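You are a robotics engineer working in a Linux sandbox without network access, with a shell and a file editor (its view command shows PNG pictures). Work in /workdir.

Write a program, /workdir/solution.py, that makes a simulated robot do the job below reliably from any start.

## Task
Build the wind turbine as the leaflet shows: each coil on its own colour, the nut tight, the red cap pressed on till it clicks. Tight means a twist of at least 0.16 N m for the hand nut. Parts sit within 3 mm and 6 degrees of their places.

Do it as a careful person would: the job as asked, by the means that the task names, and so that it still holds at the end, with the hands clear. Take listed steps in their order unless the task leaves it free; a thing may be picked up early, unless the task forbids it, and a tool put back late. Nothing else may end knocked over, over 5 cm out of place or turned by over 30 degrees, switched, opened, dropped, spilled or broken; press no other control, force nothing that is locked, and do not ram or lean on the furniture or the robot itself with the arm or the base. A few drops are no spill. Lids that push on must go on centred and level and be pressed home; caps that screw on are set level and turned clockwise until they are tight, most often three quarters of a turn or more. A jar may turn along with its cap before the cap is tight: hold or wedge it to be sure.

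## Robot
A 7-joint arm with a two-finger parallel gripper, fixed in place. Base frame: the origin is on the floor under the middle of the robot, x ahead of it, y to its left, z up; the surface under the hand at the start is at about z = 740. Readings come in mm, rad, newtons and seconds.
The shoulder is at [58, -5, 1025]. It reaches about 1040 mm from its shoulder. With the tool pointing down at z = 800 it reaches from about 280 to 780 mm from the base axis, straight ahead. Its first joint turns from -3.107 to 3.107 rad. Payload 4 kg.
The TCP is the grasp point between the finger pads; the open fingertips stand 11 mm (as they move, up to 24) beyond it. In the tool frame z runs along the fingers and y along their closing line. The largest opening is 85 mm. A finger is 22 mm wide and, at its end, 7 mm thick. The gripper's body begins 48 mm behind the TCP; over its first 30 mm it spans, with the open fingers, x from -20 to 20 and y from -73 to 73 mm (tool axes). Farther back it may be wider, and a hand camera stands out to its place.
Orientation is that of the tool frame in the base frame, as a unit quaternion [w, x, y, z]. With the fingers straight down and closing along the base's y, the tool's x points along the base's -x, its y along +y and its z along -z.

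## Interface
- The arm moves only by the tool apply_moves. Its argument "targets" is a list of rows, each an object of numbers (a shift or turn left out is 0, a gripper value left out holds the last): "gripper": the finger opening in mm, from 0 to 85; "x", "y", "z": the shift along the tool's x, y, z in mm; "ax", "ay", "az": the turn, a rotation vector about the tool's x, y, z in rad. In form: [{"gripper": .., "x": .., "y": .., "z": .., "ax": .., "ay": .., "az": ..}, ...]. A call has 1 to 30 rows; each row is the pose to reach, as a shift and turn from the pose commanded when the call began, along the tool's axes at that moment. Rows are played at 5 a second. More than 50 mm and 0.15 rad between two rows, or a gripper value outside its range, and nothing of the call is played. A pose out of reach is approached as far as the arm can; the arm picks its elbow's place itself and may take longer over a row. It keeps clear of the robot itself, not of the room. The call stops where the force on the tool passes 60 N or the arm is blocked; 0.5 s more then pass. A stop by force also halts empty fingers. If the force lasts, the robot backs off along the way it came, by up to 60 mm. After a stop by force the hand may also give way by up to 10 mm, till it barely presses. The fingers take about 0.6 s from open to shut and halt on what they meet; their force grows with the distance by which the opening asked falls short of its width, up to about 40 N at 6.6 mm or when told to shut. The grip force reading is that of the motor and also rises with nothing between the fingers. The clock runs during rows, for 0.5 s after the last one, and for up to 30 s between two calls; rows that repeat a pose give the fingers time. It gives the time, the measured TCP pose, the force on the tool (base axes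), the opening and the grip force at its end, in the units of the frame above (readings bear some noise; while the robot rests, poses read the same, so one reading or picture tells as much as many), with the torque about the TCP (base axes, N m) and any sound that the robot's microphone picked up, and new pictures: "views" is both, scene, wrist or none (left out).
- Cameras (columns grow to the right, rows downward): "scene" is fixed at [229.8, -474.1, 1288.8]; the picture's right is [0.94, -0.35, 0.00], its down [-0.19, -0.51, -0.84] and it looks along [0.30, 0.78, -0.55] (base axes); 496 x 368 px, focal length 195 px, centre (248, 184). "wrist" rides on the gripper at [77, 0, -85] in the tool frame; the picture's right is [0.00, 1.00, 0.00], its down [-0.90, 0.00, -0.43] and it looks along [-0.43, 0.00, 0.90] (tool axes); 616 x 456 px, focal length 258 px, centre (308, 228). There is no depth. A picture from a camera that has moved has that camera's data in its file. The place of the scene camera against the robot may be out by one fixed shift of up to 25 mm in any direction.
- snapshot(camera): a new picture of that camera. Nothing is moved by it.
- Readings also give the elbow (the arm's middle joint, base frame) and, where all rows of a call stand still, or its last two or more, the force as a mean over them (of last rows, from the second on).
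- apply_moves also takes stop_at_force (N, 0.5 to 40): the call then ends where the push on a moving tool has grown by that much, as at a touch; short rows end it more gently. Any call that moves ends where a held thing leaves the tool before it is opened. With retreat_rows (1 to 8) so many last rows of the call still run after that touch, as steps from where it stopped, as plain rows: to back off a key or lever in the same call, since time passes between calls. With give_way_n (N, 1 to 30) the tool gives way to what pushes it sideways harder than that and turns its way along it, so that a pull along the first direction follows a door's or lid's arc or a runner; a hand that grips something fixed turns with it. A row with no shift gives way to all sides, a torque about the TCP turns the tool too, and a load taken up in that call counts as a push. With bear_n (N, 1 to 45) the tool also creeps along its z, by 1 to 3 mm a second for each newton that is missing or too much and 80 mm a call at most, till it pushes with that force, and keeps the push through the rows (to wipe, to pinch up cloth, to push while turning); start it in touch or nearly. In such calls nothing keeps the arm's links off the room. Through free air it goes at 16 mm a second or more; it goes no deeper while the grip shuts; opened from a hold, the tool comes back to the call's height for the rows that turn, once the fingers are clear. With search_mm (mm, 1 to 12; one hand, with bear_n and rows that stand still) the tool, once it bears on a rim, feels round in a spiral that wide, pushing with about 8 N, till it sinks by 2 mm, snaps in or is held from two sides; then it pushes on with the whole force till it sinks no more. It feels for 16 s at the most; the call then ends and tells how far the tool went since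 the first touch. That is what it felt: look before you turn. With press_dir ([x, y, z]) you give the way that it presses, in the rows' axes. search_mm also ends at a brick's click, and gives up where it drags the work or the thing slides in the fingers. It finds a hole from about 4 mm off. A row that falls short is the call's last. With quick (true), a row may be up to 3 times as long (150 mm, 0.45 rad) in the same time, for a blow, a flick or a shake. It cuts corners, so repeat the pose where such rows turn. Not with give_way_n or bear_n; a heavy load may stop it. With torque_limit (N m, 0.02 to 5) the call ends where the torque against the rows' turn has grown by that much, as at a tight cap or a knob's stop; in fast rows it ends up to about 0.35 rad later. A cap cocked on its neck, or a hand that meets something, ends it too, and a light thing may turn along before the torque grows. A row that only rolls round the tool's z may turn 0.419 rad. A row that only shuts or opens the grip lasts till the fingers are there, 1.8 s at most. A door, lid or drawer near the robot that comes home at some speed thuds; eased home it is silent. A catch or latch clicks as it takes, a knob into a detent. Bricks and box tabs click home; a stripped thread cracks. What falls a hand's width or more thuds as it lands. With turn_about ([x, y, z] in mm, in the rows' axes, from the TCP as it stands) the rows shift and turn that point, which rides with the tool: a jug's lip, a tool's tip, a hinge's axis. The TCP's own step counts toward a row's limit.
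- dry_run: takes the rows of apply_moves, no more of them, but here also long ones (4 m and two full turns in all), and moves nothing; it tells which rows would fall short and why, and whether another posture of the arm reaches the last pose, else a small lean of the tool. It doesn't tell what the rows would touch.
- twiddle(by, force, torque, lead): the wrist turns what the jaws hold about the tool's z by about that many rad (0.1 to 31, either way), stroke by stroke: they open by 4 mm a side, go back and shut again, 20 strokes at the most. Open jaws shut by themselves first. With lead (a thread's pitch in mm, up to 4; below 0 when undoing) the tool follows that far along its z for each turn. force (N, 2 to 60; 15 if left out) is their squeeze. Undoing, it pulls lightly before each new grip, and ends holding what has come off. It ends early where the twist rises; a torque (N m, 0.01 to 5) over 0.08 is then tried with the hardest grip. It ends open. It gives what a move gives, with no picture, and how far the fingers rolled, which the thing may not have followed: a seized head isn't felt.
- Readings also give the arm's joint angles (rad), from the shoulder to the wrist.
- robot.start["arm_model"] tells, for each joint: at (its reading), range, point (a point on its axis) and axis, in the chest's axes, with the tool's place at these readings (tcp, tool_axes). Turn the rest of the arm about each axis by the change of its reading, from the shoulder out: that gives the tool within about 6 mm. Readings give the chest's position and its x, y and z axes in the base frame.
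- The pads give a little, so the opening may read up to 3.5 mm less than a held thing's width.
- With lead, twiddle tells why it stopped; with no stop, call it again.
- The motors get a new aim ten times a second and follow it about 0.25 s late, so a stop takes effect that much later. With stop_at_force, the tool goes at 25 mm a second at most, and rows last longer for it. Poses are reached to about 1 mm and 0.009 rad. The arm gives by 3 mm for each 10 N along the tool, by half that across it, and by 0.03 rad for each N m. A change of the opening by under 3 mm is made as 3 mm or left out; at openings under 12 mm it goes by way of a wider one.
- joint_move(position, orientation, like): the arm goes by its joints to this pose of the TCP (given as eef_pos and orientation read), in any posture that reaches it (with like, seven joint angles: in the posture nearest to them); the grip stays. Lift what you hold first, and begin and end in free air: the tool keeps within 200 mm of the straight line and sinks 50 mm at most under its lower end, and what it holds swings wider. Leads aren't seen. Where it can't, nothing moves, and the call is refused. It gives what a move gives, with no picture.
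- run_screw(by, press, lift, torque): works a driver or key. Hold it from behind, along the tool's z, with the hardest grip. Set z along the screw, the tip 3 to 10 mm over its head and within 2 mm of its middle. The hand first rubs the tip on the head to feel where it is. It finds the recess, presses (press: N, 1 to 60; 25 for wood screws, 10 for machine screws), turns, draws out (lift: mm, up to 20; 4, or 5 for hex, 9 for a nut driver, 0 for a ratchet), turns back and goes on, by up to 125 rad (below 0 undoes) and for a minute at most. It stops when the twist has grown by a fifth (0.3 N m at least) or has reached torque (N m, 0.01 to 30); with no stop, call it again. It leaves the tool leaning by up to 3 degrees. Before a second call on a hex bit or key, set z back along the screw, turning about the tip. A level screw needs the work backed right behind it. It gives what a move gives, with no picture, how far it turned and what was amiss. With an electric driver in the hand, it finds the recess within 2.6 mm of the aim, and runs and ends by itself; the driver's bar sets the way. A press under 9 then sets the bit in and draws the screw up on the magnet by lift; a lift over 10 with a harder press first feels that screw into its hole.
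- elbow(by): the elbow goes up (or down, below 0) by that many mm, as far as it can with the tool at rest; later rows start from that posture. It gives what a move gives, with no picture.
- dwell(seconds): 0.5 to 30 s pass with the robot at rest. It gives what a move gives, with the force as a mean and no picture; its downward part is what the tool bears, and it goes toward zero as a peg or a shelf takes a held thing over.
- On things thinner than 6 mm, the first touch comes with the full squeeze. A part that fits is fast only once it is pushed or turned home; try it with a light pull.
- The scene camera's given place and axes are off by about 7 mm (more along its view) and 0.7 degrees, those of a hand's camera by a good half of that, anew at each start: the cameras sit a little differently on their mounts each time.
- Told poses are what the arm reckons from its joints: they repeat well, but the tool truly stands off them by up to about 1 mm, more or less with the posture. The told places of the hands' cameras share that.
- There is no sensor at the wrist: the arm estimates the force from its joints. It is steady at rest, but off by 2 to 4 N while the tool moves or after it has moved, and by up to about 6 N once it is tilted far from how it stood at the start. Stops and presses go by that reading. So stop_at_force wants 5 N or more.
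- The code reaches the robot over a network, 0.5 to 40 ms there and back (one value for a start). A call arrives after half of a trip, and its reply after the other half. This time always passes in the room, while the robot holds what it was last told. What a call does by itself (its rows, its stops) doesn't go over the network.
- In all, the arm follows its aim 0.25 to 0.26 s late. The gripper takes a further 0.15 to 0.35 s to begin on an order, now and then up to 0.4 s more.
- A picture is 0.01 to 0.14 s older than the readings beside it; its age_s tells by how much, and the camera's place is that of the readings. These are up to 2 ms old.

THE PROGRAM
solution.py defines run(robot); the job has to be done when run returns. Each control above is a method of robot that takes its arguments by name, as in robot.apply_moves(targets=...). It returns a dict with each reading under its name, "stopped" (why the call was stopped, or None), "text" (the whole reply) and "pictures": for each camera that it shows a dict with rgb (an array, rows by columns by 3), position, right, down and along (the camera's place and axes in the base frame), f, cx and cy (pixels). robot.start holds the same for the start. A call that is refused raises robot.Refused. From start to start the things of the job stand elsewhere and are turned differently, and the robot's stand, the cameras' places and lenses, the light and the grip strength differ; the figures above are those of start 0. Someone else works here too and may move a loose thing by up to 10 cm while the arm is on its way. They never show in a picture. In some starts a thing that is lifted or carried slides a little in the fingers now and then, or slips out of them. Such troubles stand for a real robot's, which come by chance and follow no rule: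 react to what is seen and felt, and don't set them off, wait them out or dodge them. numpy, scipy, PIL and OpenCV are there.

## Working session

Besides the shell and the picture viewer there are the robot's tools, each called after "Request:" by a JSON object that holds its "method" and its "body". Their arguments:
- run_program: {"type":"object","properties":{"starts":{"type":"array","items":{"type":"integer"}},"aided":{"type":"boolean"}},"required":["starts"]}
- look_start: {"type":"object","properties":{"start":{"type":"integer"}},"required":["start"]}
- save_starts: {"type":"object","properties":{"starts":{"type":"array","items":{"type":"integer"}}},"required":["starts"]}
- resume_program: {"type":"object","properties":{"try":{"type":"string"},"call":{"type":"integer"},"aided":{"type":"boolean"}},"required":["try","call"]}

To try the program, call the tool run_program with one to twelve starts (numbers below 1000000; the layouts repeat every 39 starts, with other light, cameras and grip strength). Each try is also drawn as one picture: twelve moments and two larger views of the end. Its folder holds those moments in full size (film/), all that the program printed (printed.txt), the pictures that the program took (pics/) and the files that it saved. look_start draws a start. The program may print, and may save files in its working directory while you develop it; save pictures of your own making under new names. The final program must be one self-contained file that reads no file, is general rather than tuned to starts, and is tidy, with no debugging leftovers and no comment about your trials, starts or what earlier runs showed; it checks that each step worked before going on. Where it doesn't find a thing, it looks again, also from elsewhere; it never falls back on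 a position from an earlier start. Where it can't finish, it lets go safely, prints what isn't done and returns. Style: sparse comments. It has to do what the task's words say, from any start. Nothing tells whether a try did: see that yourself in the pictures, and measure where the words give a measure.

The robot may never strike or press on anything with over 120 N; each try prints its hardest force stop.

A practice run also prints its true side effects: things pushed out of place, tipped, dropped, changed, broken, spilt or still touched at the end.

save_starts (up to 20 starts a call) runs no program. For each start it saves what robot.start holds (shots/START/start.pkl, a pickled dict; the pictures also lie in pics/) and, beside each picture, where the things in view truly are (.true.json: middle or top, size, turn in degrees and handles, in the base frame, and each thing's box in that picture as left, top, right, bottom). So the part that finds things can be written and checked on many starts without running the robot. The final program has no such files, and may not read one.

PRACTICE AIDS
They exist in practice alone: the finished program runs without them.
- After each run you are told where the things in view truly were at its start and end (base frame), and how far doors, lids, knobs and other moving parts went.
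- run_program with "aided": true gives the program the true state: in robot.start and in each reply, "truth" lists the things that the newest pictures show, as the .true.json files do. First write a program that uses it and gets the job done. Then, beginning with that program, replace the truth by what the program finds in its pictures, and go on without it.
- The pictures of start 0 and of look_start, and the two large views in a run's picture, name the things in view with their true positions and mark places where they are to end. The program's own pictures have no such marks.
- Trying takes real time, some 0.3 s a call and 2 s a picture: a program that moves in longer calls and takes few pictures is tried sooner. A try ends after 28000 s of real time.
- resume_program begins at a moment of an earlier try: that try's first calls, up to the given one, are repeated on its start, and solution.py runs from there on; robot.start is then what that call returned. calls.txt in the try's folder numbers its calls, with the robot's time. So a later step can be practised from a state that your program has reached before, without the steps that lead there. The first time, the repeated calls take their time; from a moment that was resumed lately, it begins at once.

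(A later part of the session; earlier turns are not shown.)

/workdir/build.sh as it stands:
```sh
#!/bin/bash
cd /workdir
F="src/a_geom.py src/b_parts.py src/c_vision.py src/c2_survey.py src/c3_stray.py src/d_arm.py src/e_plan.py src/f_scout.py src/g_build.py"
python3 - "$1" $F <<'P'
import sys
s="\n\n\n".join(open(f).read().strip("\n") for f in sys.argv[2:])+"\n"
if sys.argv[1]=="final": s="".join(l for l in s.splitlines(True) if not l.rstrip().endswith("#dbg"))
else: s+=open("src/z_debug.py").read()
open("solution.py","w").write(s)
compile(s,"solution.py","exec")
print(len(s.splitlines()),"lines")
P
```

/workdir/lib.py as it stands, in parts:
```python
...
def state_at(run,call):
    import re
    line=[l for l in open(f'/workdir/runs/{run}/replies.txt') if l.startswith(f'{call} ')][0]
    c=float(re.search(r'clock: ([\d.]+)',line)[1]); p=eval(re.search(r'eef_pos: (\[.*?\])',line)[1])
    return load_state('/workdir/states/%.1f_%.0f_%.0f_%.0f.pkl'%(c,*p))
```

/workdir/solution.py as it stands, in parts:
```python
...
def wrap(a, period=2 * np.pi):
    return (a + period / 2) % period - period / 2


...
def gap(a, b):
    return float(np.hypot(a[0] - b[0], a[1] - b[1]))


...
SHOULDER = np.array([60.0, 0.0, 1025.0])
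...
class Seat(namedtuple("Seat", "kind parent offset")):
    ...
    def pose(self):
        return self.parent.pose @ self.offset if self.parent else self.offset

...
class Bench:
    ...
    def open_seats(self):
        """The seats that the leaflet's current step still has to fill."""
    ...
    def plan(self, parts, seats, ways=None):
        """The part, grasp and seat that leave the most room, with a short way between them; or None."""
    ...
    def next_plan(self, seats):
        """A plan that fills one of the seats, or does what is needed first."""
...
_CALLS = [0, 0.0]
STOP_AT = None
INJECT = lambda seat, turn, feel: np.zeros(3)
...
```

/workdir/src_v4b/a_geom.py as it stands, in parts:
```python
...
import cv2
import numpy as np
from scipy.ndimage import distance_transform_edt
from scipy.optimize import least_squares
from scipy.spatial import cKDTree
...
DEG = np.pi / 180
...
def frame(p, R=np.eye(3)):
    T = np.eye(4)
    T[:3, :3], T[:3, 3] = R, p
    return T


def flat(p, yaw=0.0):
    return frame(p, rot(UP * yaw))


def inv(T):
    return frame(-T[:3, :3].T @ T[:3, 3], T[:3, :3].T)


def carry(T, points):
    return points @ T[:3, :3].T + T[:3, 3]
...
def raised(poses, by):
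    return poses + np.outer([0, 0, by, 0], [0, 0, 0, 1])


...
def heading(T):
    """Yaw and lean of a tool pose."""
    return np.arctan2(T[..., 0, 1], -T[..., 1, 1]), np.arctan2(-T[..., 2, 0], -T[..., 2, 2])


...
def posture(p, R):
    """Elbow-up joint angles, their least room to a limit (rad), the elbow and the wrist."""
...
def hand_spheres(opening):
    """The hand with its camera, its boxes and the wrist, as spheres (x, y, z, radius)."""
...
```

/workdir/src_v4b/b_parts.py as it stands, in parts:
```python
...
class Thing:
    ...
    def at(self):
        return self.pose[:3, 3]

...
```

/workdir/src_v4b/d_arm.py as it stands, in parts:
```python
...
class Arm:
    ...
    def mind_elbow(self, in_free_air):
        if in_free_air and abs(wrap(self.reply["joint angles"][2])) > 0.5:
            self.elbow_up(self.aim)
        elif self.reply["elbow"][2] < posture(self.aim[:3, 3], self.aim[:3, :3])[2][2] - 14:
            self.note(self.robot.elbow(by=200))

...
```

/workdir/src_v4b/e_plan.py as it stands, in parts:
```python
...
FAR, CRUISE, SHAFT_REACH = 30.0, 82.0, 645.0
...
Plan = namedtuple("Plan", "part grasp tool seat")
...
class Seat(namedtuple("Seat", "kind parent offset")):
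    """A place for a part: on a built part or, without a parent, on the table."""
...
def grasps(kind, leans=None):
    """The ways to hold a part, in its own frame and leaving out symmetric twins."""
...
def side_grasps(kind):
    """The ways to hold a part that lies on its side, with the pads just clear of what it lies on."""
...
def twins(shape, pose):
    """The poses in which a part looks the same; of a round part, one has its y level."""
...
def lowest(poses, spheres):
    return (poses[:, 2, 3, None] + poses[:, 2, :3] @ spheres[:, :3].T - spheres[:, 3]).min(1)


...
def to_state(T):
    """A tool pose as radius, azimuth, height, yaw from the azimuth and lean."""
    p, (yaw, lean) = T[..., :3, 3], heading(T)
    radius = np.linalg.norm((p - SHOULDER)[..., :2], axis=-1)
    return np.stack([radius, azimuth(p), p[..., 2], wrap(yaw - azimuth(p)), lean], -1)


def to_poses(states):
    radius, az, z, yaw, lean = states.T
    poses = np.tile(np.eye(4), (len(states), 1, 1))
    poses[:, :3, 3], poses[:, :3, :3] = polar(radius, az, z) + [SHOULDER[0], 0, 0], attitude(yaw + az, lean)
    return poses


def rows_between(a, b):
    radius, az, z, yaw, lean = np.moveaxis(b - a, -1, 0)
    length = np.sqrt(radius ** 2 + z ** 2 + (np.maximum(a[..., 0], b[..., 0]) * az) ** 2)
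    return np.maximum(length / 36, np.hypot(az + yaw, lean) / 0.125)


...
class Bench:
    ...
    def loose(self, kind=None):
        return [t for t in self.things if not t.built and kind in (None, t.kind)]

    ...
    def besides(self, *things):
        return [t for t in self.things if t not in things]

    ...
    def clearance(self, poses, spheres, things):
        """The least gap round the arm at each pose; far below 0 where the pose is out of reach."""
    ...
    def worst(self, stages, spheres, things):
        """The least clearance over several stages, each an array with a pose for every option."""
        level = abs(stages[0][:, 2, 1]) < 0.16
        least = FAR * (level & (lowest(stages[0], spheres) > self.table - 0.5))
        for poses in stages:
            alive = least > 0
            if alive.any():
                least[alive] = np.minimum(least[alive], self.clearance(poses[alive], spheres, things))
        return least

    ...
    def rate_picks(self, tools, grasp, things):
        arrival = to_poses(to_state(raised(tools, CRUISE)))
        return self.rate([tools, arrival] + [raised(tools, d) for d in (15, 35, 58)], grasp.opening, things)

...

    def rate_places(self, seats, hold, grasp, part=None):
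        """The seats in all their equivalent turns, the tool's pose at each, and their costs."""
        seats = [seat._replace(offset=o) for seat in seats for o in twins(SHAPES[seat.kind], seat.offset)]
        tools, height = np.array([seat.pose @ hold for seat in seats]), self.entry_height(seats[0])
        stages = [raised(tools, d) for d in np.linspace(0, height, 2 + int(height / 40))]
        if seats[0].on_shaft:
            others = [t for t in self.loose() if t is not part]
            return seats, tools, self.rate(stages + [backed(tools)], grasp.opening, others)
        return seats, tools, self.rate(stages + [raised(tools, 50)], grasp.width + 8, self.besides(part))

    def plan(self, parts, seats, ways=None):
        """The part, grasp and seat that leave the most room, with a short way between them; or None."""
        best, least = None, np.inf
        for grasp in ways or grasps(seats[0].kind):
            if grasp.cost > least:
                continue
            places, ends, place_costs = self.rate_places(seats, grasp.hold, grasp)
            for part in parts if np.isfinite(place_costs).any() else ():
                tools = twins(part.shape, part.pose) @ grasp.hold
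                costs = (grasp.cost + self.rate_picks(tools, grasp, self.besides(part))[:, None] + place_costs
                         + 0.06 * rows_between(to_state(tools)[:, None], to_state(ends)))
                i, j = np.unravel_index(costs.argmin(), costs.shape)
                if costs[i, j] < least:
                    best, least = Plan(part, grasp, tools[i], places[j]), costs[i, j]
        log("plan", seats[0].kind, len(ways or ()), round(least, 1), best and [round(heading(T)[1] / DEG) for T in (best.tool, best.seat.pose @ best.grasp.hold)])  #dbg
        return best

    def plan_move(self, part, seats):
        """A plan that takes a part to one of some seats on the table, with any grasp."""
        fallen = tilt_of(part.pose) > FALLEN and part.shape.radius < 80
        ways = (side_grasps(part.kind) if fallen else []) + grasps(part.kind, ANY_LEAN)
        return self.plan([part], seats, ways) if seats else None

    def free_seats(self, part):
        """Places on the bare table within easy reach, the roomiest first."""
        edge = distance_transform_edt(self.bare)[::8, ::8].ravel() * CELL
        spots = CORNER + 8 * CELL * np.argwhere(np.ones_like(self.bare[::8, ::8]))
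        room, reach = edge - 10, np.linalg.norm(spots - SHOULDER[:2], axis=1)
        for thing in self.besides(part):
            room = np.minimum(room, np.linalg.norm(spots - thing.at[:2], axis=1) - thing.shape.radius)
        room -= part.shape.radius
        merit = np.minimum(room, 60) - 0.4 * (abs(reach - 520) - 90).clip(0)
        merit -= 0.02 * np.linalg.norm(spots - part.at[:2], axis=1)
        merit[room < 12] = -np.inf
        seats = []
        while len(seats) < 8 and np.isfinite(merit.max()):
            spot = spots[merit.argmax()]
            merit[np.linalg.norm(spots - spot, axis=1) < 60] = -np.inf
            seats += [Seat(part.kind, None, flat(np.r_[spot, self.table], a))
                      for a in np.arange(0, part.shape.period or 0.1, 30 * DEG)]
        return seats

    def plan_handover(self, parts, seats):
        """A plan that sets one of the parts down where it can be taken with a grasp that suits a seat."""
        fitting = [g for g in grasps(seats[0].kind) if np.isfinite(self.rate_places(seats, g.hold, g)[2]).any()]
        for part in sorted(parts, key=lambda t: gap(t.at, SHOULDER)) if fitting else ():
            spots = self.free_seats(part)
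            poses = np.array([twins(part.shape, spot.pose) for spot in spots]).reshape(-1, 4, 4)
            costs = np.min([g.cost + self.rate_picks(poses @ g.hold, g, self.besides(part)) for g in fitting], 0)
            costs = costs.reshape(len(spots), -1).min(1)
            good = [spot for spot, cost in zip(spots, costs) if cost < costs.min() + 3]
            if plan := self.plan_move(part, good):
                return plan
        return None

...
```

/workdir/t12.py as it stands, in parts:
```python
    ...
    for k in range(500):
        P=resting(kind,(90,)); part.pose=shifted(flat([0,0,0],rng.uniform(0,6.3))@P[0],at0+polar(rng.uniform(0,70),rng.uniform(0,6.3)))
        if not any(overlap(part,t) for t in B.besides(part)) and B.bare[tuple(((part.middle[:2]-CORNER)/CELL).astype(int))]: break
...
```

```bash
cd /workdir && export OMP_NUM_THREADS=1 && python3 - <<'E'
p='src/a_geom.py'; s=open(p).read()
s=s.replace('''def inv(T):
    return frame(-T[:3, :3].T @ T[:3, 3], T[:3, :3].T)


''','')
s=s.replace("import numpy as np\n","import numpy as np\nfrom numpy.linalg import inv\n")
open(p,'w').write(s)
p='src/e_plan.py'; s=open(p).read()
s=s.replace("level = abs(stages[0][:, 2, 1]) < 0.16","level = abs(stages[0][:, 2, 1]) < 0.36")
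open(p,'w').write(s)
E
grep -n "inv(" src/[a-g]*.py | wc -l; grep -E "^\[(23[89]|24[0-9]) " runs/021_start9/log.txt | cut -c1-200; grep "^246 " runs/021_start9/replies.txt | cut -c1-900; grep -h "fell short\|SHORT" runs/021_*/log.txt | grep -v "force\|torque\|left the tool" | cut -c1-150
```

```text
18
[238 462s 423r] SHORT stopped in row 5: the held thing left the tool; the commanded pose is now the measured one
[238 462s 423r] TROUBLE the scoop did not come up
[240 469s 427r] travel 12 rows to [ 455.52  -46.42 1040.19   46.42  -25.  ]
[242 472s 429r]    pic [-0.42, -0.33, -0.27, -0.0, 0.19, -0.03] q [-1.3  0.2 -0.3  1.7 -0.3  1.   1.2] F [ 2.6 -1.6 -0.5]
[242 472s 429r] travel 7 rows to [ 332.71  -19.31 1040.19   19.31  -25.  ]
[244 475s 431r]    pic [-0.71, -0.06, -0.1, 0.04, 0.21, -0.05] q [-1.3 -0.2 -0.6  2.1 -0.5  0.9  0.9] F [ 2.9 -0.9 -0.5]
[245 478s 432r] travel 7 rows to [ 332.71   19.31 1040.19  -19.31  -25.  ]
[246 479s 433r] SHORT  robot's body; short by 29.0 mm and 0.0 rad) | joints allow a turn about the tool's z of: [1.047, 0.0] | chest position: [0.1, -0.0, 1024.7] | chest axes: [[1.0, 0.0, 0.0], [0.0,
[246 479s 433r] TROUBLE the arm fell short on its way
[246 479s 433r] travel 6 rows to [ 428.53  -44.43 1040.19   44.43  -25.  ]
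[248 483s 435r]    pic [-0.66, -0.73, 0.15, 0.18, -0.16, -0.07] q [-0.7  0.1  0.3  1.8 -0.5  1.   1.3] F [2.  0.8 0.6]
[248 483s 435r] travel 9 rows to [ 310.06   -9.28 1040.19    9.28  -25.  ]
246 apply_moves {'targets': 7} clock: 478.9 | eef_pos: [374.8, -107.1, 1039.6] | orientation: [0.001, 0.977, 0.001, 0.215] | ft_force: [0.7, -1.9, -1.3] | wrist_torque: [0.59, 0.04, 0.16] | grip_width: 84.8 | grip_force: 0.0 | joint angles: [-0.531, -0.187, 0.0, 2.14, -0.291, 0.829, 0.691] | elbow: [-10.1, 35.0, 1438.1] | out of reach, approached as far as the arm can: row 1 (row 1: the arm would meet the robot's body; short by 29.0 mm and 0.0 rad) | joints allow a turn about the tool's z of: [1.047, 0.0] | chest position: [0.1, -0.0, 1024.7] | chest axes: [[1.0, 0.0, 0.0], [0.0, 1.0, 0.0], [0.0, 0.0, 1.0]]
[404 818s 874r] SHORT stopped in row 6: it sank and bears again, or is held from two sides; the commanded pose is now the measured one
[246 479s 433r] SHORT  robot's body; short by 29.0 mm and 0.0 rad) | joints allow a turn about the tool's z of: [1.047, 0.0] | chest position: [0.1, -
[246 479s 433r] TROUBLE the arm fell short on its way
```

```bash
cd /workdir && export OMP_NUM_THREADS=1 && python3 - <<'E'
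p='src/d_arm.py'; s=open(p).read()
s=s.replace('''        if in_free_air and abs(wrap(self.reply["joint angles"][2])) > 0.5:''','''        if in_free_air and abs(wrap(self.reply["joint angles"][2])) > 0.5 and gap(self.aim[:3, 3], SHOULDER) > 380:''')
open(p,'w').write(s)
E
cat > t14.py <<'E'
from lib import *
for run,c in (('021_start5',345),('021_start9',288),('021_start5',558),('021_start9',412)):
    B=state_at(run,c).bench; plan=B.next_plan(B.open_seats()); print(plan.part.slant,plan.seat.pose[:3,3])
E
python3 t14.py; ./build.sh; sed -i 's/^STOP_AT = None/STOP_AT = "pegged disc"/' solution.py
```

```text
plan scoop 108 inf None
plan scoop 108 inf None
plan scoop 0 inf None
plan scoop 108 inf None
plan scoop 0 5.9 [0, 0]
0.0 [670.31 123.44 788.02]
plan scoop 108 inf None
plan scoop 108 inf None
plan scoop 0 8.2 [0, 0]
0.0 [683.8   24.95 788.45]
plan scoop 108 inf None
plan scoop 108 inf None
plan scoop 0 inf None
plan scoop 108 inf None
plan scoop 0 inf None
plan scoop 108 inf None
2004 lines
Traceback (most recent call last):
  File "/workdir/t14.py", line 3, in <module>
    B=state_at(run,c).bench; plan=B.next_plan(B.open_seats()); print(plan.part.slant,plan.seat.pose[:3,3])
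                                  ~~~~~~~~~~~^^^^^^^^^^^^^^^^
  File "<string>", line 1399, in next_plan
lib.Trouble: there is no way to bring a scoop to its place
```

Request:
{"method": "resume_program", "body": {"try": "021_start5", "call": 345, "aided": true}}

```text
start 5: the program ran to its end; ended at 864 s after 54 calls; force stops 0; side effects: none; picture: runs/022_start5/film.png
truly, at the start (base frame, mm): turbine base middle [672.0, 172.0, 864.0], turned -85.0 degrees; red coil middle [509.0, 471.0, 748.0], turned -141.0 degrees; yellow coil middle [513.0, 203.0, 748.0], turned -139.0 degrees; blue coil middle [437.0, 187.0, 748.0], turned 85.0 degrees; red coil middle [520.0, 321.0, 748.0], turned 124.0 degrees; yellow coil middle [423.0, 103.0, 748.0], turned -122.0 degrees; blue coil middle [532.0, 392.0, 748.0], turned 173.0 degrees; ball bearing middle [429.0, 293.0, 746.0], turned -8.0 degrees; magnet disc middle [693.0, 412.0, 753.0], turned 177.0 degrees; wind scoop middle [449.0, 19.0, 775.0], turned -82.0 degrees; wind scoop middle [429.0, -105.0, 775.0], turned 159.0 degrees; wind scoop middle [591.0, -131.0, 775.0], turned -124.0 degrees; wind scoop middle [522.0, -32.0, 775.0], turned -121.0 degrees; wind scoop middle [600.0, -253.0, 775.0], turned -48.0 degrees; wind scoop middle [853.0, -214.0, 775.0], turned 141.0 degrees; pegged disc middle [729.0, -48.0, 751.0], turned 176.0 degrees
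truly, at the end (base frame, mm): turbine base middle [672.0, 172.0, 864.0], turned -85.0 degrees; magnet disc middle [665.0, 171.0, 793.0], turned 155.0 degrees; wind scoop middle [699.0, 209.0, 823.0], turned 35.0 degrees; wind scoop middle [429.0, -105.0, 775.0], turned 159.0 degrees; wind scoop middle [627.0, -170.0, 757.0], turned -131.0 degrees; wind scoop middle [616.0, 182.0, 823.0], turned 155.0 degrees; wind scoop middle [681.0, 123.0, 823.0], turned -84.0 degrees; wind scoop middle [853.0, -214.0, 775.0], turned 141.0 degrees; pegged disc middle [729.0, -48.0, 751.0], turned 176.0 degrees; cover disc middle [624.0, 638.0, 751.0], turned -18.0 degrees; ball bearing middle [390.0, 34.0, 746.0], turned 176.0 degrees; brass collar middle [512.0, 44.0, 746.0], turned -115.0 degrees; rain cap middle [528.0, -260.0, 750.0], turned -24.0 degrees
Not done: not built in: 1 x bearing, 1 x bush, 1 x nut, 1 x cap, 3 x scoop, 1 x pegged disc, 1 x cover disc
```

```bash
cd /workdir && export OMP_NUM_THREADS=1 && cat > t14.py <<'E'
from lib import *
for run,c in (('021_start5',558),('021_start9',412)):
    B=state_at(run,c).bench; part=[t for t in B.loose() if t.slant>.3][0]
    seats=B.free_seats(part); print(len(seats))
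    for g in side_grasps('scoop'):
        tools=twins(part.shape,part.pose)@g.hold; sp=hand_spheres(g.opening)
        if tools[0,2,2]<0.1:
            st=[tools,to_poses(to_state(raised(tools,CRUISE)))]+[raised(tools,d) for d in (15,35,58)]
            print((to_state(tools[0])/[1,DEG,1,DEG,DEG]).round(),'clr',np.concatenate([B.clearance(t,sp,B.besides(part)) for t in st]),B.rate_picks(tools,g,B.besides(part)),'place lean',round(heading(g.hold)[1]/DEG),B.rate_places(seats,g.hold,g)[2].min())
E
python3 t14.py
```

```text
12
[601. -18. 784. 157. -35.] clr [-99. -99. -99. -99. -99.] [inf] place lean 55 inf
[601. -18. 784. -23.  35.] clr [-99. -99. -99. -99. -99.] [inf] place lean -55 inf
[602. -18. 783. 157. -45.] clr [-99. -99. -99. -99. -99.] [inf] place lean 45 inf
[602. -18. 783. -23.  45.] clr [-99. -99. -99. -99. -99.] [inf] place lean -45 inf
[599. -18. 783. 157. -25.] clr [-99. -99. -99. -99. -99.] [inf] place lean 65 inf
[599. -18. 783. -23.  25.] clr [ 30. -99.  30.  30.  30.] [inf] place lean -65 inf
[602. -18. 782. 157. -55.] clr [-99. -99. -99. -99. -99.] [inf] place lean 35 inf
[602. -18. 782. -23.  55.] clr [-99. -99. -99. -99. -99.] [inf] place lean -35 inf
[597. -17. 783. 156. -15.] clr [-99.  30. -99. -99. -99.] [inf] place lean 75 inf
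[597. -17. 783. -24.  15.] clr [30. 30. 30. 30. 30.] [7.37] place lean -75 inf
[594. -17. 780. 156.   0.] clr [-99.  30. -99. -99. -99.] [inf] place lean 90 inf
[594. -17. 780. -24.  -0.] clr [30. 30. 30. 30. 30.] [6.8] place lean -90 inf
12
[539. -39. 784. -14. -35.] clr [ 30. -99.  30.  30.  30.] [inf] place lean 55 inf
[539. -39. 784. 166.  35.] clr [ 30. -99.  30.  30.  30.] [inf] place lean -55 inf
[538. -39. 784. -14. -45.] clr [-99. -99.  30.  30.  30.] [inf] place lean 45 inf
[538. -39. 784. 166.  45.] clr [-99. -99.  30.  30.  30.] [inf] place lean -45 inf
[541. -39. 784. -14. -25.] clr [30. 30. 30. 30. 30.] [12.79] place lean 65 inf
[541. -39. 784. 166.  25.] clr [30. 30. 30. 30. 30.] [12.79] place lean -65 inf
[538. -39. 783. -14. -55.] clr [-99. -99. -99. -99. -99.] [inf] place lean 35 inf
[538. -39. 783. 166.  55.] clr [-99. -99. -99. -99. -99.] [inf] place lean -35 inf
[543. -39. 783. -14. -15.] clr [30. 30. 30. 30. 30.] [8.94] place lean 75 inf
[543. -39. 783. 166.  15.] clr [30. 30. 30. 30. 30.] [10.53] place lean -75 inf
[547. -39. 781. -14.   0.] clr [30. 30. 30. 30. 30.] [6.65] place lean 90 inf
[547. -39. 781. 166.  -0.] clr [30. 30. 30. 30. 30.] [12.61] place lean -90 inf
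```

```bash
cd /workdir && export OMP_NUM_THREADS=1 && cat > t14.py <<'E'
from lib import *
for run,c in (('021_start5',558),('021_start9',412)):
    B=state_at(run,c).bench; part=[t for t in B.loose() if t.slant>.3][0]
    seats=B.free_seats(part); print(len(seats),seats[0].pose[:3,3],[(t.kind,t.at.round()) for t in B.loose()])
    g=[g for g in side_grasps('scoop') if round(heading(g.hold)[1]/DEG)==-55][0]
    T=np.array([s.pose@g.hold for s in seats]); sp=hand_spheres(g.width+8)
    print(to_state(T)[:,3]/DEG); print(B.clearance(T,sp,B.besides(part))); print(posture(T[:,:3,3],T[:,:3,:3])[1]); print(lowest(T,sp)-B.table,B.rate_places(seats,g.hold,g)[2],B.rate_places(seats,g.hold,g,part)[2])
E
python3 t14.py
```

```text
12 [ 600.   -144.    739.66] [('cover disc', array([624., 639., 740.])), ('bearing', array([390.,  35., 740.])), ('bush', array([512.,  45., 740.])), ('nut', array([ 553., -349.,  740.])), ('cap', array([ 481., -396.,  740.])), ('scoop', array([ 600., -149.,  768.]))]
[ -76.64  -46.23  -15.5    15.36   46.09   76.5   106.48  136.05  165.34 -165.47 -136.18 -106.61]
[-18.41  30.   -99.   -99.    30.    30.    30.   -99.   -99.   -99.   -99.    30.  ]
[ 0.43  0.06 -0.48 -0.48  0.06  0.43  0.29 -0.3  -0.44 -0.44 -0.3   0.29]
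[30.03 30.03 30.03 30.03 30.03 30.03 30.03 30.03 30.03 30.03 30.03 30.03] [inf inf inf inf inf inf inf inf inf inf inf inf] [ inf 7.43  inf  inf 7.46 2.34 4.88  inf  inf  inf  inf 4.92]
12 [ 504.   -384.    740.19] [('cover disc', array([674., 422., 740.])), ('bearing', array([407., 268., 740.])), ('cap', array([ 697., -460.,  740.])), ('bush', array([ 509., -145.,  740.])), ('nut', array([ 903., -292.,  740.])), ('scoop', array([ 505., -378.,  769.]))]
[ -50.32  -19.66   11.15   41.88   72.32  102.35  132.    161.35 -169.43 -140.13 -110.58  -80.66]
[ 30. -99. -99.  30.  30.  30. -99. -99. -99. -99.  30.  30.]
[ 0.22 -0.34 -0.6   0.08  0.47  0.3  -0.3  -0.43 -0.45 -0.31  0.05  0.53]
[30.03 30.03 30.03 30.03 30.03 30.03 30.03 30.03 30.03 30.03 30.03 30.03] [inf inf inf inf inf inf inf inf inf inf inf inf] [5.28  inf  inf 7.17 2.   4.76  inf  inf  inf  inf 7.68 2.  ]
```

```bash
cd /workdir && export OMP_NUM_THREADS=1 && python3 - <<'E'
p='src/e_plan.py'; s=open(p).read()
s=s.replace('''        seats = []
        while len(seats) < 8 and np.isfinite(merit.max()):
            spot = spots[merit.argmax()]
            merit[np.linalg.norm(spots - spot, axis=1) < 60] = -np.inf
            seats += [Seat(part.kind, None, flat(np.r_[spot, self.table], a))
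                      for a in np.arange(0, part.shape.period or 0.1, 30 * DEG)]
        return seats
''','''        best = []
        while len(best) < 8 and np.isfinite(merit.max()):
            best.append(spots[merit.argmax()])
            merit[np.linalg.norm(spots - best[-1], axis=1) < 60] = -np.inf
        return [Seat(part.kind, None, flat(np.r_[spot, self.table], a))
                for spot in best for a in np.arange(0, part.shape.period or 0.1, 30 * DEG)]
''')
s=s.replace('''        best, least = None, np.inf
        for grasp in ways or grasps(seats[0].kind):
            if grasp.cost > least:
                continue
            places, ends, place_costs = self.rate_places(seats, grasp.hold, grasp)
            for part in parts if np.isfinite(place_costs).any() else ():
                tools = twins(part.shape, part.pose) @ grasp.hold
                costs = (grasp.cost + self.rate_picks(tools, grasp, self.besides(part))[:, None] + place_costs
                         + 0.06 * rows_between(to_state(tools)[:, None], to_state(ends)))
                i, j = np.unravel_index(costs.argmin(), costs.shape)
                if costs[i, j] < least:
                    best, least = Plan(part, grasp, tools[i], places[j]), costs[i, j]
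''','''        best, least = None, np.inf
        for grasp, part in itertools.product(sorted(ways or grasps(seats[0].kind), key=lambda g: g.cost), parts):
            if grasp.cost > least:
                break
            tools = twins(part.shape, part.pose) @ grasp.hold
            pick_costs = grasp.cost + self.rate_picks(tools, grasp, self.besides(part))
            if pick_costs.min() < least:
                places, ends, costs = self.rate_places(seats, grasp.hold, grasp, part)
                costs = costs + pick_costs[:, None] + 0.06 * rows_between(to_state(tools)[:, None], to_state(ends))
                i, j = np.unravel_index(costs.argmin(), costs.shape)
                if costs[i, j] < least:
                    best, least = Plan(part, grasp, tools[i], places[j]), costs[i, j]
''')
s=s.replace("def rate_places(self, seats, hold, grasp, part=None):","def rate_places(self, seats, hold, grasp, part):")
s=s.replace('''        fitting = [g for g in grasps(seats[0].kind) if np.isfinite(self.rate_places(seats, g.hold, g)[2]).any()]
        for part in sorted(parts, key=lambda t: gap(t.at, SHOULDER)) if fitting else ():
            spots = self.free_seats(part)
''','''        for part in sorted(parts, key=lambda t: gap(t.at, SHOULDER)):
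            fitting = [g for g in grasps(part.kind) if np.isfinite(self.rate_places(seats, g.hold, g, part)[2]).any()]
            spots = self.free_seats(part)
            if not (fitting and spots):
                continue
''')
s=s.replace('''            if plan := self.plan_move(part, good):''','''            if plan := self.plan_move(part, good):''')
open(p,'w').write(s)
E
cat > t14.py <<'E'
from lib import *
for run,c in (('021_start5',345),('021_start9',288),('021_start5',558),('021_start9',412)):
    t0=time.process_time();B=state_at(run,c).bench; plan=B.next_plan(B.open_seats()); print(plan.part.slant,plan.seat.pose[:3,3],time.process_time()-t0)
E
python3 t14.py; sed -i 's/P=resting(kind,(90,)); part.pose=shifted(flat(\[0,0,0\],rng.uniform(0,6.3))@P\[0\]/P=resting(kind,(rng.choice([90,-90]),)); P[0]=P[0]@flat([0,0,0],0.24*(P[0][2,1]<-.5)); part.pose=shifted(flat([0,0,0],rng.uniform(0,6.3))@P[0]/' t12.py; (python3 t12.py 0 scoop scoop cap > v/o1.txt 2>&1 &); python3 t2.py runs/017*/first.pkl runs/021*/first.pkl; cat v/o1.txt
```

```text
plan scoop 108 inf None
plan scoop 108 inf None
plan scoop 0 inf None
plan scoop 108 inf None
plan scoop 0 5.9 [0, 0]
0.0 [670.31 123.44 788.02] 2.55985095
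plan scoop 108 18.1 [15, -75]
1.0 [636.   180.   740.19] 0.17045646099999967
plan scoop 108 14.5 [15, -75]
0.9999999999999999 [ 600.   -204.    739.66] 0.0870578270000002
plan scoop 108 16.4 [15, -75]
1.0 [ 480.   -444.    740.19] 0.13453215399999996
017_start12 21 rows 815 cpu 21 route 13 1.2 ['cap: move cap 800 lean -18'] 
017_start14 21 rows 790 cpu 20 route 11 1.4 ['magnet disc: move bush 729 lean -18', 'nut: move nut 744 lean -18'] 
017_start5 21 rows 910 cpu 28 route 18 3.3 ['scoop: move scoop 826 lean 35'] 
017_start6 21 rows 896 cpu 23 route 14 1.3 ['pull30@0', 'scoop: move scoop 732 lean 0', 'nut: move nut 818 lean -35'] 
017_start8 21 rows 918 cpu 23 route 14 1.3 ['red coil: move bush 588 lean 0', 'pull60@6', 'magnet disc: move magnet disc 806 lean -35'] 
017_start9 21 rows 768 cpu 21 route 12 1.0 ['nut: move nut 891 lean -35', 'cap: move cap 785 lean -18'] 
021_start0 21 rows 759 cpu 22 route 12 1.3 ['cap: move cap 720 lean -18'] 
021_start10 21 rows 774 cpu 21 route 12 1.2 [] 
021_start14 21 rows 794 cpu 21 route 12 1.4 ['magnet disc: move bush 729 lean -18', 'nut: move nut 744 lean -18'] 
021_start3 21 rows 748 cpu 23 route 14 1.5 [] 
021_start5 21 rows 892 cpu 26 route 17 3.2 ['scoop: move scoop 826 lean 35'] 
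021_start6 21 rows 877 cpu 23 route 15 1.5 ['pull30@0', 'scoop: move scoop 733 lean 0', 'nut: move nut 818 lean 35'] 
021_start8 21 rows 943 cpu 23 route 14 1.3 ['red coil: move bush 588 lean 0', 'pull60@6', 'magnet disc: move magnet disc 806 lean -35'] 
021_start9 21 rows 762 cpu 25 route 15 1.3 ['nut: move nut 892 lean -35', 'cap: move cap 785 lean -18'] 
scoop 8 s r779 a-140: 55>-35 | r411 a93: 35>-55 | r417 a98: 35>-55 | r710 a126: -35>55 | r355 a-56: 25>-65 | r646 a-17: -0>-0 -35>55 | r765 a-110: -35>55 | r627 a14: -0>-0 35>-55 | r354 a-116: NONE | r676 a-133: 45>-45 | r357 a89: 35>-55 | r691 a-131: NONE | r426 a134: -35>55 | r738 a53: NONE
scoop 6 s r718 a-173: 25>-65 | r666 a-2: -0>-0 35>-55 | r700 a-28: NONE | r647 a-83: NONE | r638 a119: 35>-55 | r372 a-62: 35>-55 | r830 a-153: 25>-65 | r784 a-163: 25>-65 | r450 a68: 35>-55 | r436 a-75: 15>-75 | r419 a19: 35>-55 | r696 a-52: NONE | r689 a19: NONE | r371 a127: -35>55
cap 6 s r480 a132: 25>-65 | r529 a24: NONE | r561 a-24: -0>-0 35>-55 | r494 a38: 25>-65 | r667 a-136: NONE | r475 a136: -45>45 | r574 a73: 35>-55 | r486 a-102: 25>-65 | r556 a-47: 25>-65 | r531 a91: 35>-55 | r583 a69: 35>-55 | r597 a29: 15>15 25>-65 | r397 a69: NONE | r450 a-134: 25>-65
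```

```bash
cd /workdir && ./build.sh
```

```text
2005 lines
```

Request:
{"method": "run_program", "body": {"starts": [5,9,7,11,12,18,19,43], "aided": true}}

```text
start 5: the program ran to its end; ended at 1510 s after 677 calls; force stops 0; side effects: none; picture: runs/023_start5/film.png
truly, at the start (base frame, mm): turbine base middle [672.0, 172.0, 864.0], turned -85.0 degrees; red coil middle [509.0, 471.0, 748.0], turned -141.0 degrees; yellow coil middle [513.0, 203.0, 748.0], turned -139.0 degrees; blue coil middle [437.0, 187.0, 748.0], turned 85.0 degrees; red coil middle [520.0, 321.0, 748.0], turned 124.0 degrees; yellow coil middle [423.0, 103.0, 748.0], turned -122.0 degrees; blue coil middle [532.0, 392.0, 748.0], turned 173.0 degrees; ball bearing middle [429.0, 293.0, 746.0], turned -8.0 degrees; magnet disc middle [693.0, 412.0, 753.0], turned 177.0 degrees; wind scoop middle [449.0, 19.0, 775.0], turned -82.0 degrees; wind scoop middle [429.0, -105.0, 775.0], turned 159.0 degrees; wind scoop middle [591.0, -131.0, 775.0], turned -124.0 degrees; wind scoop middle [522.0, -32.0, 775.0], turned -121.0 degrees; wind scoop middle [600.0, -253.0, 775.0], turned -48.0 degrees; wind scoop middle [853.0, -214.0, 775.0], turned 141.0 degrees; pegged disc middle [729.0, -48.0, 751.0], turned 176.0 degrees
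truly, at the end (base frame, mm): turbine base middle [672.0, 172.0, 864.0], turned -85.0 degrees; magnet disc middle [665.0, 171.0, 793.0], turned 155.0 degrees; wind scoop middle [650.0, 220.0, 888.0], turned 93.0 degrees; wind scoop middle [616.0, 182.0, 823.0], turned 155.0 degrees; pegged disc middle [665.0, 172.0, 859.0], turned 154.0 degrees; cover disc middle [665.0, 172.0, 924.0], turned -86.0 degrees; ball bearing middle [665.0, 171.0, 942.0], turned -120.0 degrees; hand nut middle [665.0, 171.0, 968.0], turned -148.0 degrees; rain cap middle [665.0, 171.0, 988.0], turned -130.0 degrees
The turbine is built.

start 9: the program ran to its end; ended at 902 s after 435 calls; force stops 0; side effects: none; picture: runs/023_start9/film.png
truly, at the start (base frame, mm): turbine base middle [647.0, 0.0, 864.0], turned -90.0 degrees; red coil middle [429.0, 165.0, 748.0], turned 80.0 degrees; yellow coil middle [497.0, -81.0, 748.0], turned 176.0 degrees; blue coil middle [430.0, -11.0, 748.0], turned -81.0 degrees; red coil middle [467.0, 95.0, 748.0], turned -22.0 degrees; yellow coil middle [454.0, -304.0, 748.0], turned 9.0 degrees; blue coil middle [497.0, 172.0, 748.0], turned -57.0 degrees; ball bearing middle [471.0, 297.0, 746.0], turned -100.0 degrees; magnet disc middle [659.0, 235.0, 753.0], turned -72.0 degrees; wind scoop middle [413.0, -114.0, 775.0], turned -81.0 degrees; wind scoop middle [623.0, -439.0, 775.0], turned -147.0 degrees; wind scoop middle [456.0, -401.0, 775.0], turned -98.0 degrees; wind scoop middle [424.0, -212.0, 775.0], turned 58.0 degrees; wind scoop middle [494.0, -232.0, 775.0], turned -94.0 degrees; wind scoop middle [550.0, -398.0, 775.0], turned 88.0 degrees; pegged disc middle [660.0, -225.0, 751.0], turned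 -30.0 degrees
truly, at the end (base frame, mm): turbine base middle [647.0, 0.0, 864.0], turned -90.0 degrees; magnet disc middle [640.0, 0.0, 793.0], turned -90.0 degrees; wind scoop middle [604.0, -34.0, 888.0], turned -149.0 degrees; wind scoop middle [652.0, -49.0, 823.0], turned -90.0 degrees; wind scoop middle [592.0, 15.0, 823.0], turned 151.0 degrees; pegged disc middle [640.0, 1.0, 859.0], turned 30.0 degrees; cover disc middle [640.0, 1.0, 924.0], turned -89.0 degrees; ball bearing middle [640.0, 0.0, 942.0], turned 5.0 degrees; hand nut middle [640.0, 0.0, 968.0], turned 58.0 degrees; rain cap middle [640.0, 0.0, 988.0], turned -13.0 degrees
The turbine is built.

start 7: the program ran to its end; ended at 887 s after 431 calls; force stops 0; side effects: none; picture: runs/023_start7/film.png
truly, at the start (base frame, mm): turbine base middle [597.0, 100.0, 864.0], turned -90.0 degrees; red coil middle [420.0, 88.0, 748.0], turned 49.0 degrees; yellow coil middle [422.0, -126.0, 748.0], turned 9.0 degrees; blue coil middle [419.0, 410.0, 748.0], turned -140.0 degrees; red coil middle [402.0, 208.0, 748.0], turned -27.0 degrees; yellow coil middle [352.0, 79.0, 748.0], turned 10.0 degrees; blue coil middle [389.0, 273.0, 748.0], turned 170.0 degrees; ball bearing middle [365.0, 337.0, 746.0], turned -2.0 degrees; magnet disc middle [619.0, 318.0, 753.0], turned -68.0 degrees; wind scoop middle [380.0, -62.0, 775.0], turned 5.0 degrees; wind scoop middle [387.0, -218.0, 775.0], turned 30.0 degrees; wind scoop middle [762.0, -329.0, 775.0], turned -74.0 degrees; wind scoop middle [461.0, -49.0, 775.0], turned -86.0 degrees; wind scoop middle [408.0, -337.0, 775.0], turned 146.0 degrees; wind scoop middle [584.0, -369.0, 775.0], turned 71.0 degrees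; pegged disc middle [610.0, -110.0, 751.0], turned -50.0 degrees
truly, at the end (base frame, mm): turbine base middle [597.0, 100.0, 864.0], turned -90.0 degrees; magnet disc middle [590.0, 100.0, 793.0], turned -90.0 degrees; wind scoop middle [639.0, 85.0, 888.0], turned -31.0 degrees; wind scoop middle [602.0, 52.0, 823.0], turned -90.0 degrees; wind scoop middle [554.0, 66.0, 888.0], turned -150.0 degrees; wind scoop middle [542.0, 116.0, 823.0], turned 150.0 degrees; pegged disc middle [591.0, 100.0, 859.0], turned 150.0 degrees; cover disc middle [590.0, 101.0, 924.0], turned -90.0 degrees
The turbine is built.

start 11: the program ran to its end; ended at 899 s after 441 calls; force stops 0; side effects: none; picture: runs/023_start11/film.png
truly, at the start (base frame, mm): turbine base middle [547.0, 100.0, 864.0], turned -90.0 degrees; red coil middle [310.0, 386.0, 748.0], turned -179.0 degrees; yellow coil middle [331.0, 215.0, 748.0], turned -47.0 degrees; blue coil middle [449.0, 280.0, 748.0], turned 52.0 degrees; red coil middle [359.0, 135.0, 748.0], turned -5.0 degrees; yellow coil middle [396.0, 47.0, 748.0], turned 28.0 degrees; blue coil middle [348.0, 294.0, 748.0], turned -9.0 degrees; ball bearing middle [389.0, 366.0, 746.0], turned -140.0 degrees; magnet disc middle [581.0, 301.0, 753.0], turned -89.0 degrees; wind scoop middle [317.0, 55.0, 775.0], turned 7.0 degrees; wind scoop middle [322.0, -311.0, 775.0], turned -75.0 degrees; wind scoop middle [322.0, -197.0, 775.0], turned 173.0 degrees; wind scoop middle [353.0, -77.0, 775.0], turned 81.0 degrees; wind scoop middle [500.0, -327.0, 775.0], turned -128.0 degrees; wind scoop middle [411.0, -280.0, 775.0], turned -160.0 degrees; pegged disc middle [502.0, -140.0, 751.0], turned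 87.0 degrees
truly, at the end (base frame, mm): turbine base middle [547.0, 100.0, 864.0], turned -90.0 degrees; magnet disc middle [541.0, 100.0, 793.0], turned 31.0 degrees; wind scoop middle [493.0, 113.0, 823.0], turned 151.0 degrees; wind scoop middle [504.0, 65.0, 888.0], turned -150.0 degrees; wind scoop middle [553.0, 50.0, 823.0], turned -89.0 degrees; pegged disc middle [540.0, 100.0, 859.0], turned 151.0 degrees; cover disc middle [541.0, 99.0, 924.0], turned 151.0 degrees
The turbine is built.

start 12: the program ran to its end; ended at 844 s after 421 calls; force stops 0; side effects: none; picture: runs/023_start12/film.png
truly, at the start (base frame, mm): turbine base middle [597.0, 100.0, 864.0], turned -90.0 degrees; red coil middle [449.0, 251.0, 748.0], turned -42.0 degrees; yellow coil middle [437.0, 176.0, 748.0], turned -57.0 degrees; blue coil middle [402.0, -30.0, 748.0], turned -177.0 degrees; red coil middle [384.0, 310.0, 748.0], turned 110.0 degrees; yellow coil middle [386.0, 102.0, 748.0], turned -153.0 degrees; blue coil middle [362.0, 444.0, 748.0], turned -1.0 degrees; ball bearing middle [442.0, 379.0, 746.0], turned 120.0 degrees; magnet disc middle [633.0, 310.0, 753.0], turned -75.0 degrees; wind scoop middle [409.0, -367.0, 775.0], turned 146.0 degrees; wind scoop middle [367.0, -134.0, 775.0], turned -3.0 degrees; wind scoop middle [578.0, -284.0, 775.0], turned -139.0 degrees; wind scoop middle [464.0, -48.0, 775.0], turned -81.0 degrees; wind scoop middle [459.0, -200.0, 775.0], turned -89.0 degrees; wind scoop middle [378.0, -214.0, 775.0], turned 5.0 degrees; pegged disc middle [641.0, -114.0, 751.0], turned -45.0 degrees
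truly, at the end (base frame, mm): turbine base middle [597.0, 100.0, 864.0], turned -90.0 degrees; ball bearing middle [590.0, 100.0, 942.0], turned 70.0 degrees; magnet disc middle [590.0, 100.0, 793.0], turned -91.0 degrees; wind scoop middle [542.0, 115.0, 823.0], turned 150.0 degrees; wind scoop middle [553.0, 66.0, 888.0], turned -151.0 degrees; wind scoop middle [601.0, 51.0, 823.0], turned -91.0 degrees; wind scoop middle [638.0, 84.0, 888.0], turned -31.0 degrees; pegged disc middle [590.0, 100.0, 859.0], turned 149.0 degrees; cover disc middle [590.0, 99.0, 924.0], turned 29.0 degrees; brass collar middle [590.0, 100.0, 954.0], turned 107.0 degrees; hand nut middle [590.0, 100.0, 968.0], turned 107.0 degrees; rain cap middle [590.0, 100.0, 988.0], turned 27.0 degrees
The turbine is built.

start 18: the program ran to its end; ended at 965 s after 464 calls; force stops 0; side effects: none; picture: runs/023_start18/film.png
truly, at the start (base frame, mm): turbine base middle [589.0, -17.0, 864.0], turned -89.0 degrees; red coil middle [434.0, 207.0, 748.0], turned 167.0 degrees; yellow coil middle [425.0, 139.0, 748.0], turned -41.0 degrees; blue coil middle [298.0, 36.0, 748.0], turned 137.0 degrees; red coil middle [348.0, 178.0, 748.0], turned -173.0 degrees; yellow coil middle [406.0, -38.0, 748.0], turned 146.0 degrees; blue coil middle [424.0, 297.0, 748.0], turned 70.0 degrees; ball bearing middle [331.0, 349.0, 746.0], turned -63.0 degrees; magnet disc middle [571.0, 240.0, 753.0], turned -89.0 degrees; wind scoop middle [348.0, -116.0, 775.0], turned -94.0 degrees; wind scoop middle [339.0, -257.0, 775.0], turned -73.0 degrees; wind scoop middle [533.0, -489.0, 775.0], turned 8.0 degrees; wind scoop middle [412.0, -129.0, 775.0], turned -90.0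 degrees; wind scoop middle [408.0, -298.0, 775.0], turned -91.0 degrees; wind scoop middle [429.0, -434.0, 775.0], turned -98.0 degrees; pegged disc middle [540.0, -248.0, 751.0], turned -180.0 degrees
truly, at the end (base frame, mm): turbine base middle [589.0, -17.0, 864.0], turned -89.0 degrees; ball bearing middle [581.0, -18.0, 942.0], turned 38.0 degrees; magnet disc middle [581.0, -17.0, 793.0], turned -89.0 degrees; wind scoop middle [569.0, 31.0, 888.0], turned 91.0 degrees; wind scoop middle [545.0, -53.0, 888.0], turned -149.0 degrees; wind scoop middle [533.0, -3.0, 823.0], turned 151.0 degrees; pegged disc middle [582.0, -18.0, 859.0], turned 31.0 degrees; cover disc middle [582.0, -18.0, 924.0], turned -89.0 degrees; hand nut middle [582.0, -17.0, 968.0], turned 105.0 degrees; rain cap middle [582.0, -17.0, 988.0], turned 172.0 degrees
The turbine is built.

start 19: the program ran to its end; ended at 1271 s after 579 calls; force stops 0; side effects: none; picture: runs/023_start19/film.png
truly, at the start (base frame, mm): turbine base middle [647.0, 100.0, 864.0], turned -90.0 degrees; red coil middle [422.0, 344.0, 748.0], turned -159.0 degrees; yellow coil middle [509.0, 239.0, 748.0], turned 11.0 degrees; blue coil middle [431.0, 172.0, 748.0], turned -11.0 degrees; red coil middle [506.0, 182.0, 748.0], turned -179.0 degrees; yellow coil middle [420.0, 115.0, 748.0], turned -81.0 degrees; blue coil middle [409.0, 560.0, 748.0], turned 91.0 degrees; ball bearing middle [474.0, 438.0, 746.0], turned 78.0 degrees; magnet disc middle [654.0, 313.0, 753.0], turned -76.0 degrees; wind scoop middle [394.0, -17.0, 775.0], turned 92.0 degrees; wind scoop middle [443.0, -129.0, 775.0], turned 26.0 degrees; wind scoop middle [482.0, -213.0, 775.0],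 turned -106.0 degrees; wind scoop middle [461.0, -28.0, 775.0], turned 63.0 degrees; wind scoop middle [624.0, -375.0, 775.0], turned -35.0 degrees; wind scoop middle [548.0, -361.0, 775.0], turned -95.0 degrees; pegged disc middle [656.0, -130.0, 751.0], turned -61.0 degrees
truly, at the end (base frame, mm): turbine base middle [647.0, 100.0, 864.0], turned -90.0 degrees; ball bearing middle [640.0, 100.0, 942.0], turned 9.0 degrees; magnet disc middle [640.0, 99.0, 793.0], turned -89.0 degrees; wind scoop middle [628.0, 150.0, 888.0], turned 91.0 degrees; wind scoop middle [592.0, 114.0, 823.0], turned 151.0 degrees; wind scoop middle [676.0, 134.0, 823.0], turned 32.0 degrees; pegged disc middle [640.0, 101.0, 859.0], turned 151.0 degrees; cover disc middle [640.0, 101.0, 924.0], turned 151.0 degrees; brass collar middle [640.0, 101.0, 954.0], turned -142.0 degrees; hand nut middle [640.0, 100.0, 968.0], turned 60.0 degrees; rain cap middle [640.0, 100.0, 988.0], turned -98.0 degrees
The turbine is built.

start 43: the program ran to its end; ended at 1050 s after 497 calls; force stops 0; side effects: none; picture: runs/023_start43/film.png
truly, at the start (base frame, mm): turbine base middle [697.0, 50.0, 864.0], turned -90.0 degrees; red coil middle [599.0, 252.0, 748.0], turned -1.0 degrees; yellow coil middle [517.0, 82.0, 748.0], turned -154.0 degrees; blue coil middle [572.0, -69.0, 748.0], turned -177.0 degrees; red coil middle [462.0, 351.0, 748.0], turned 9.0 degrees; yellow coil middle [484.0, 201.0, 748.0], turned 10.0 degrees; blue coil middle [538.0, 312.0, 748.0], turned -116.0 degrees; ball bearing middle [553.0, 198.0, 746.0], turned -48.0 degrees; magnet disc middle [742.0, 259.0, 753.0], turned -73.0 degrees; wind scoop middle [471.0, -79.0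, 775.0], turned 109.0 degrees; wind scoop middle [843.0, -390.0, 775.0], turned 135.0 degrees; wind scoop middle [465.0, -211.0, 775.0], turned -136.0 degrees; wind scoop middle [560.0, -245.0, 775.0], turned 174.0 degrees; wind scoop middle [472.0, -346.0, 775.0], turned 128.0 degrees; wind scoop middle [681.0, -408.0, 775.0], turned 9.0 degrees; pegged disc middle [732.0, -158.0, 751.0], turned 7.0 degrees
truly, at the end (base frame, mm): turbine base middle [697.0, 50.0, 864.0], turned -90.0 degrees; ball bearing middle [690.0, 50.0, 942.0], turned -7.0 degrees; magnet disc middle [690.0, 50.0, 793.0], turned 30.0 degrees; wind scoop middle [727.0, 84.0, 823.0], turned 30.0 degrees; wind scoop middle [642.0, 64.0, 823.0], turned 150.0 degrees; wind scoop middle [678.0, 100.0, 888.0], turned 90.0 degrees; pegged disc middle [690.0, 51.0, 859.0], turned 31.0 degrees; cover disc middle [690.0, 50.0, 924.0], turned 31.0 degrees; brass collar middle [690.0, 50.0, 954.0], turned -134.0 degrees; hand nut middle [690.0, 50.0, 968.0], turned -6.0 degrees; rain cap middle [690.0, 50.0, 988.0], turned 126.0 degrees
The turbine is built.
```

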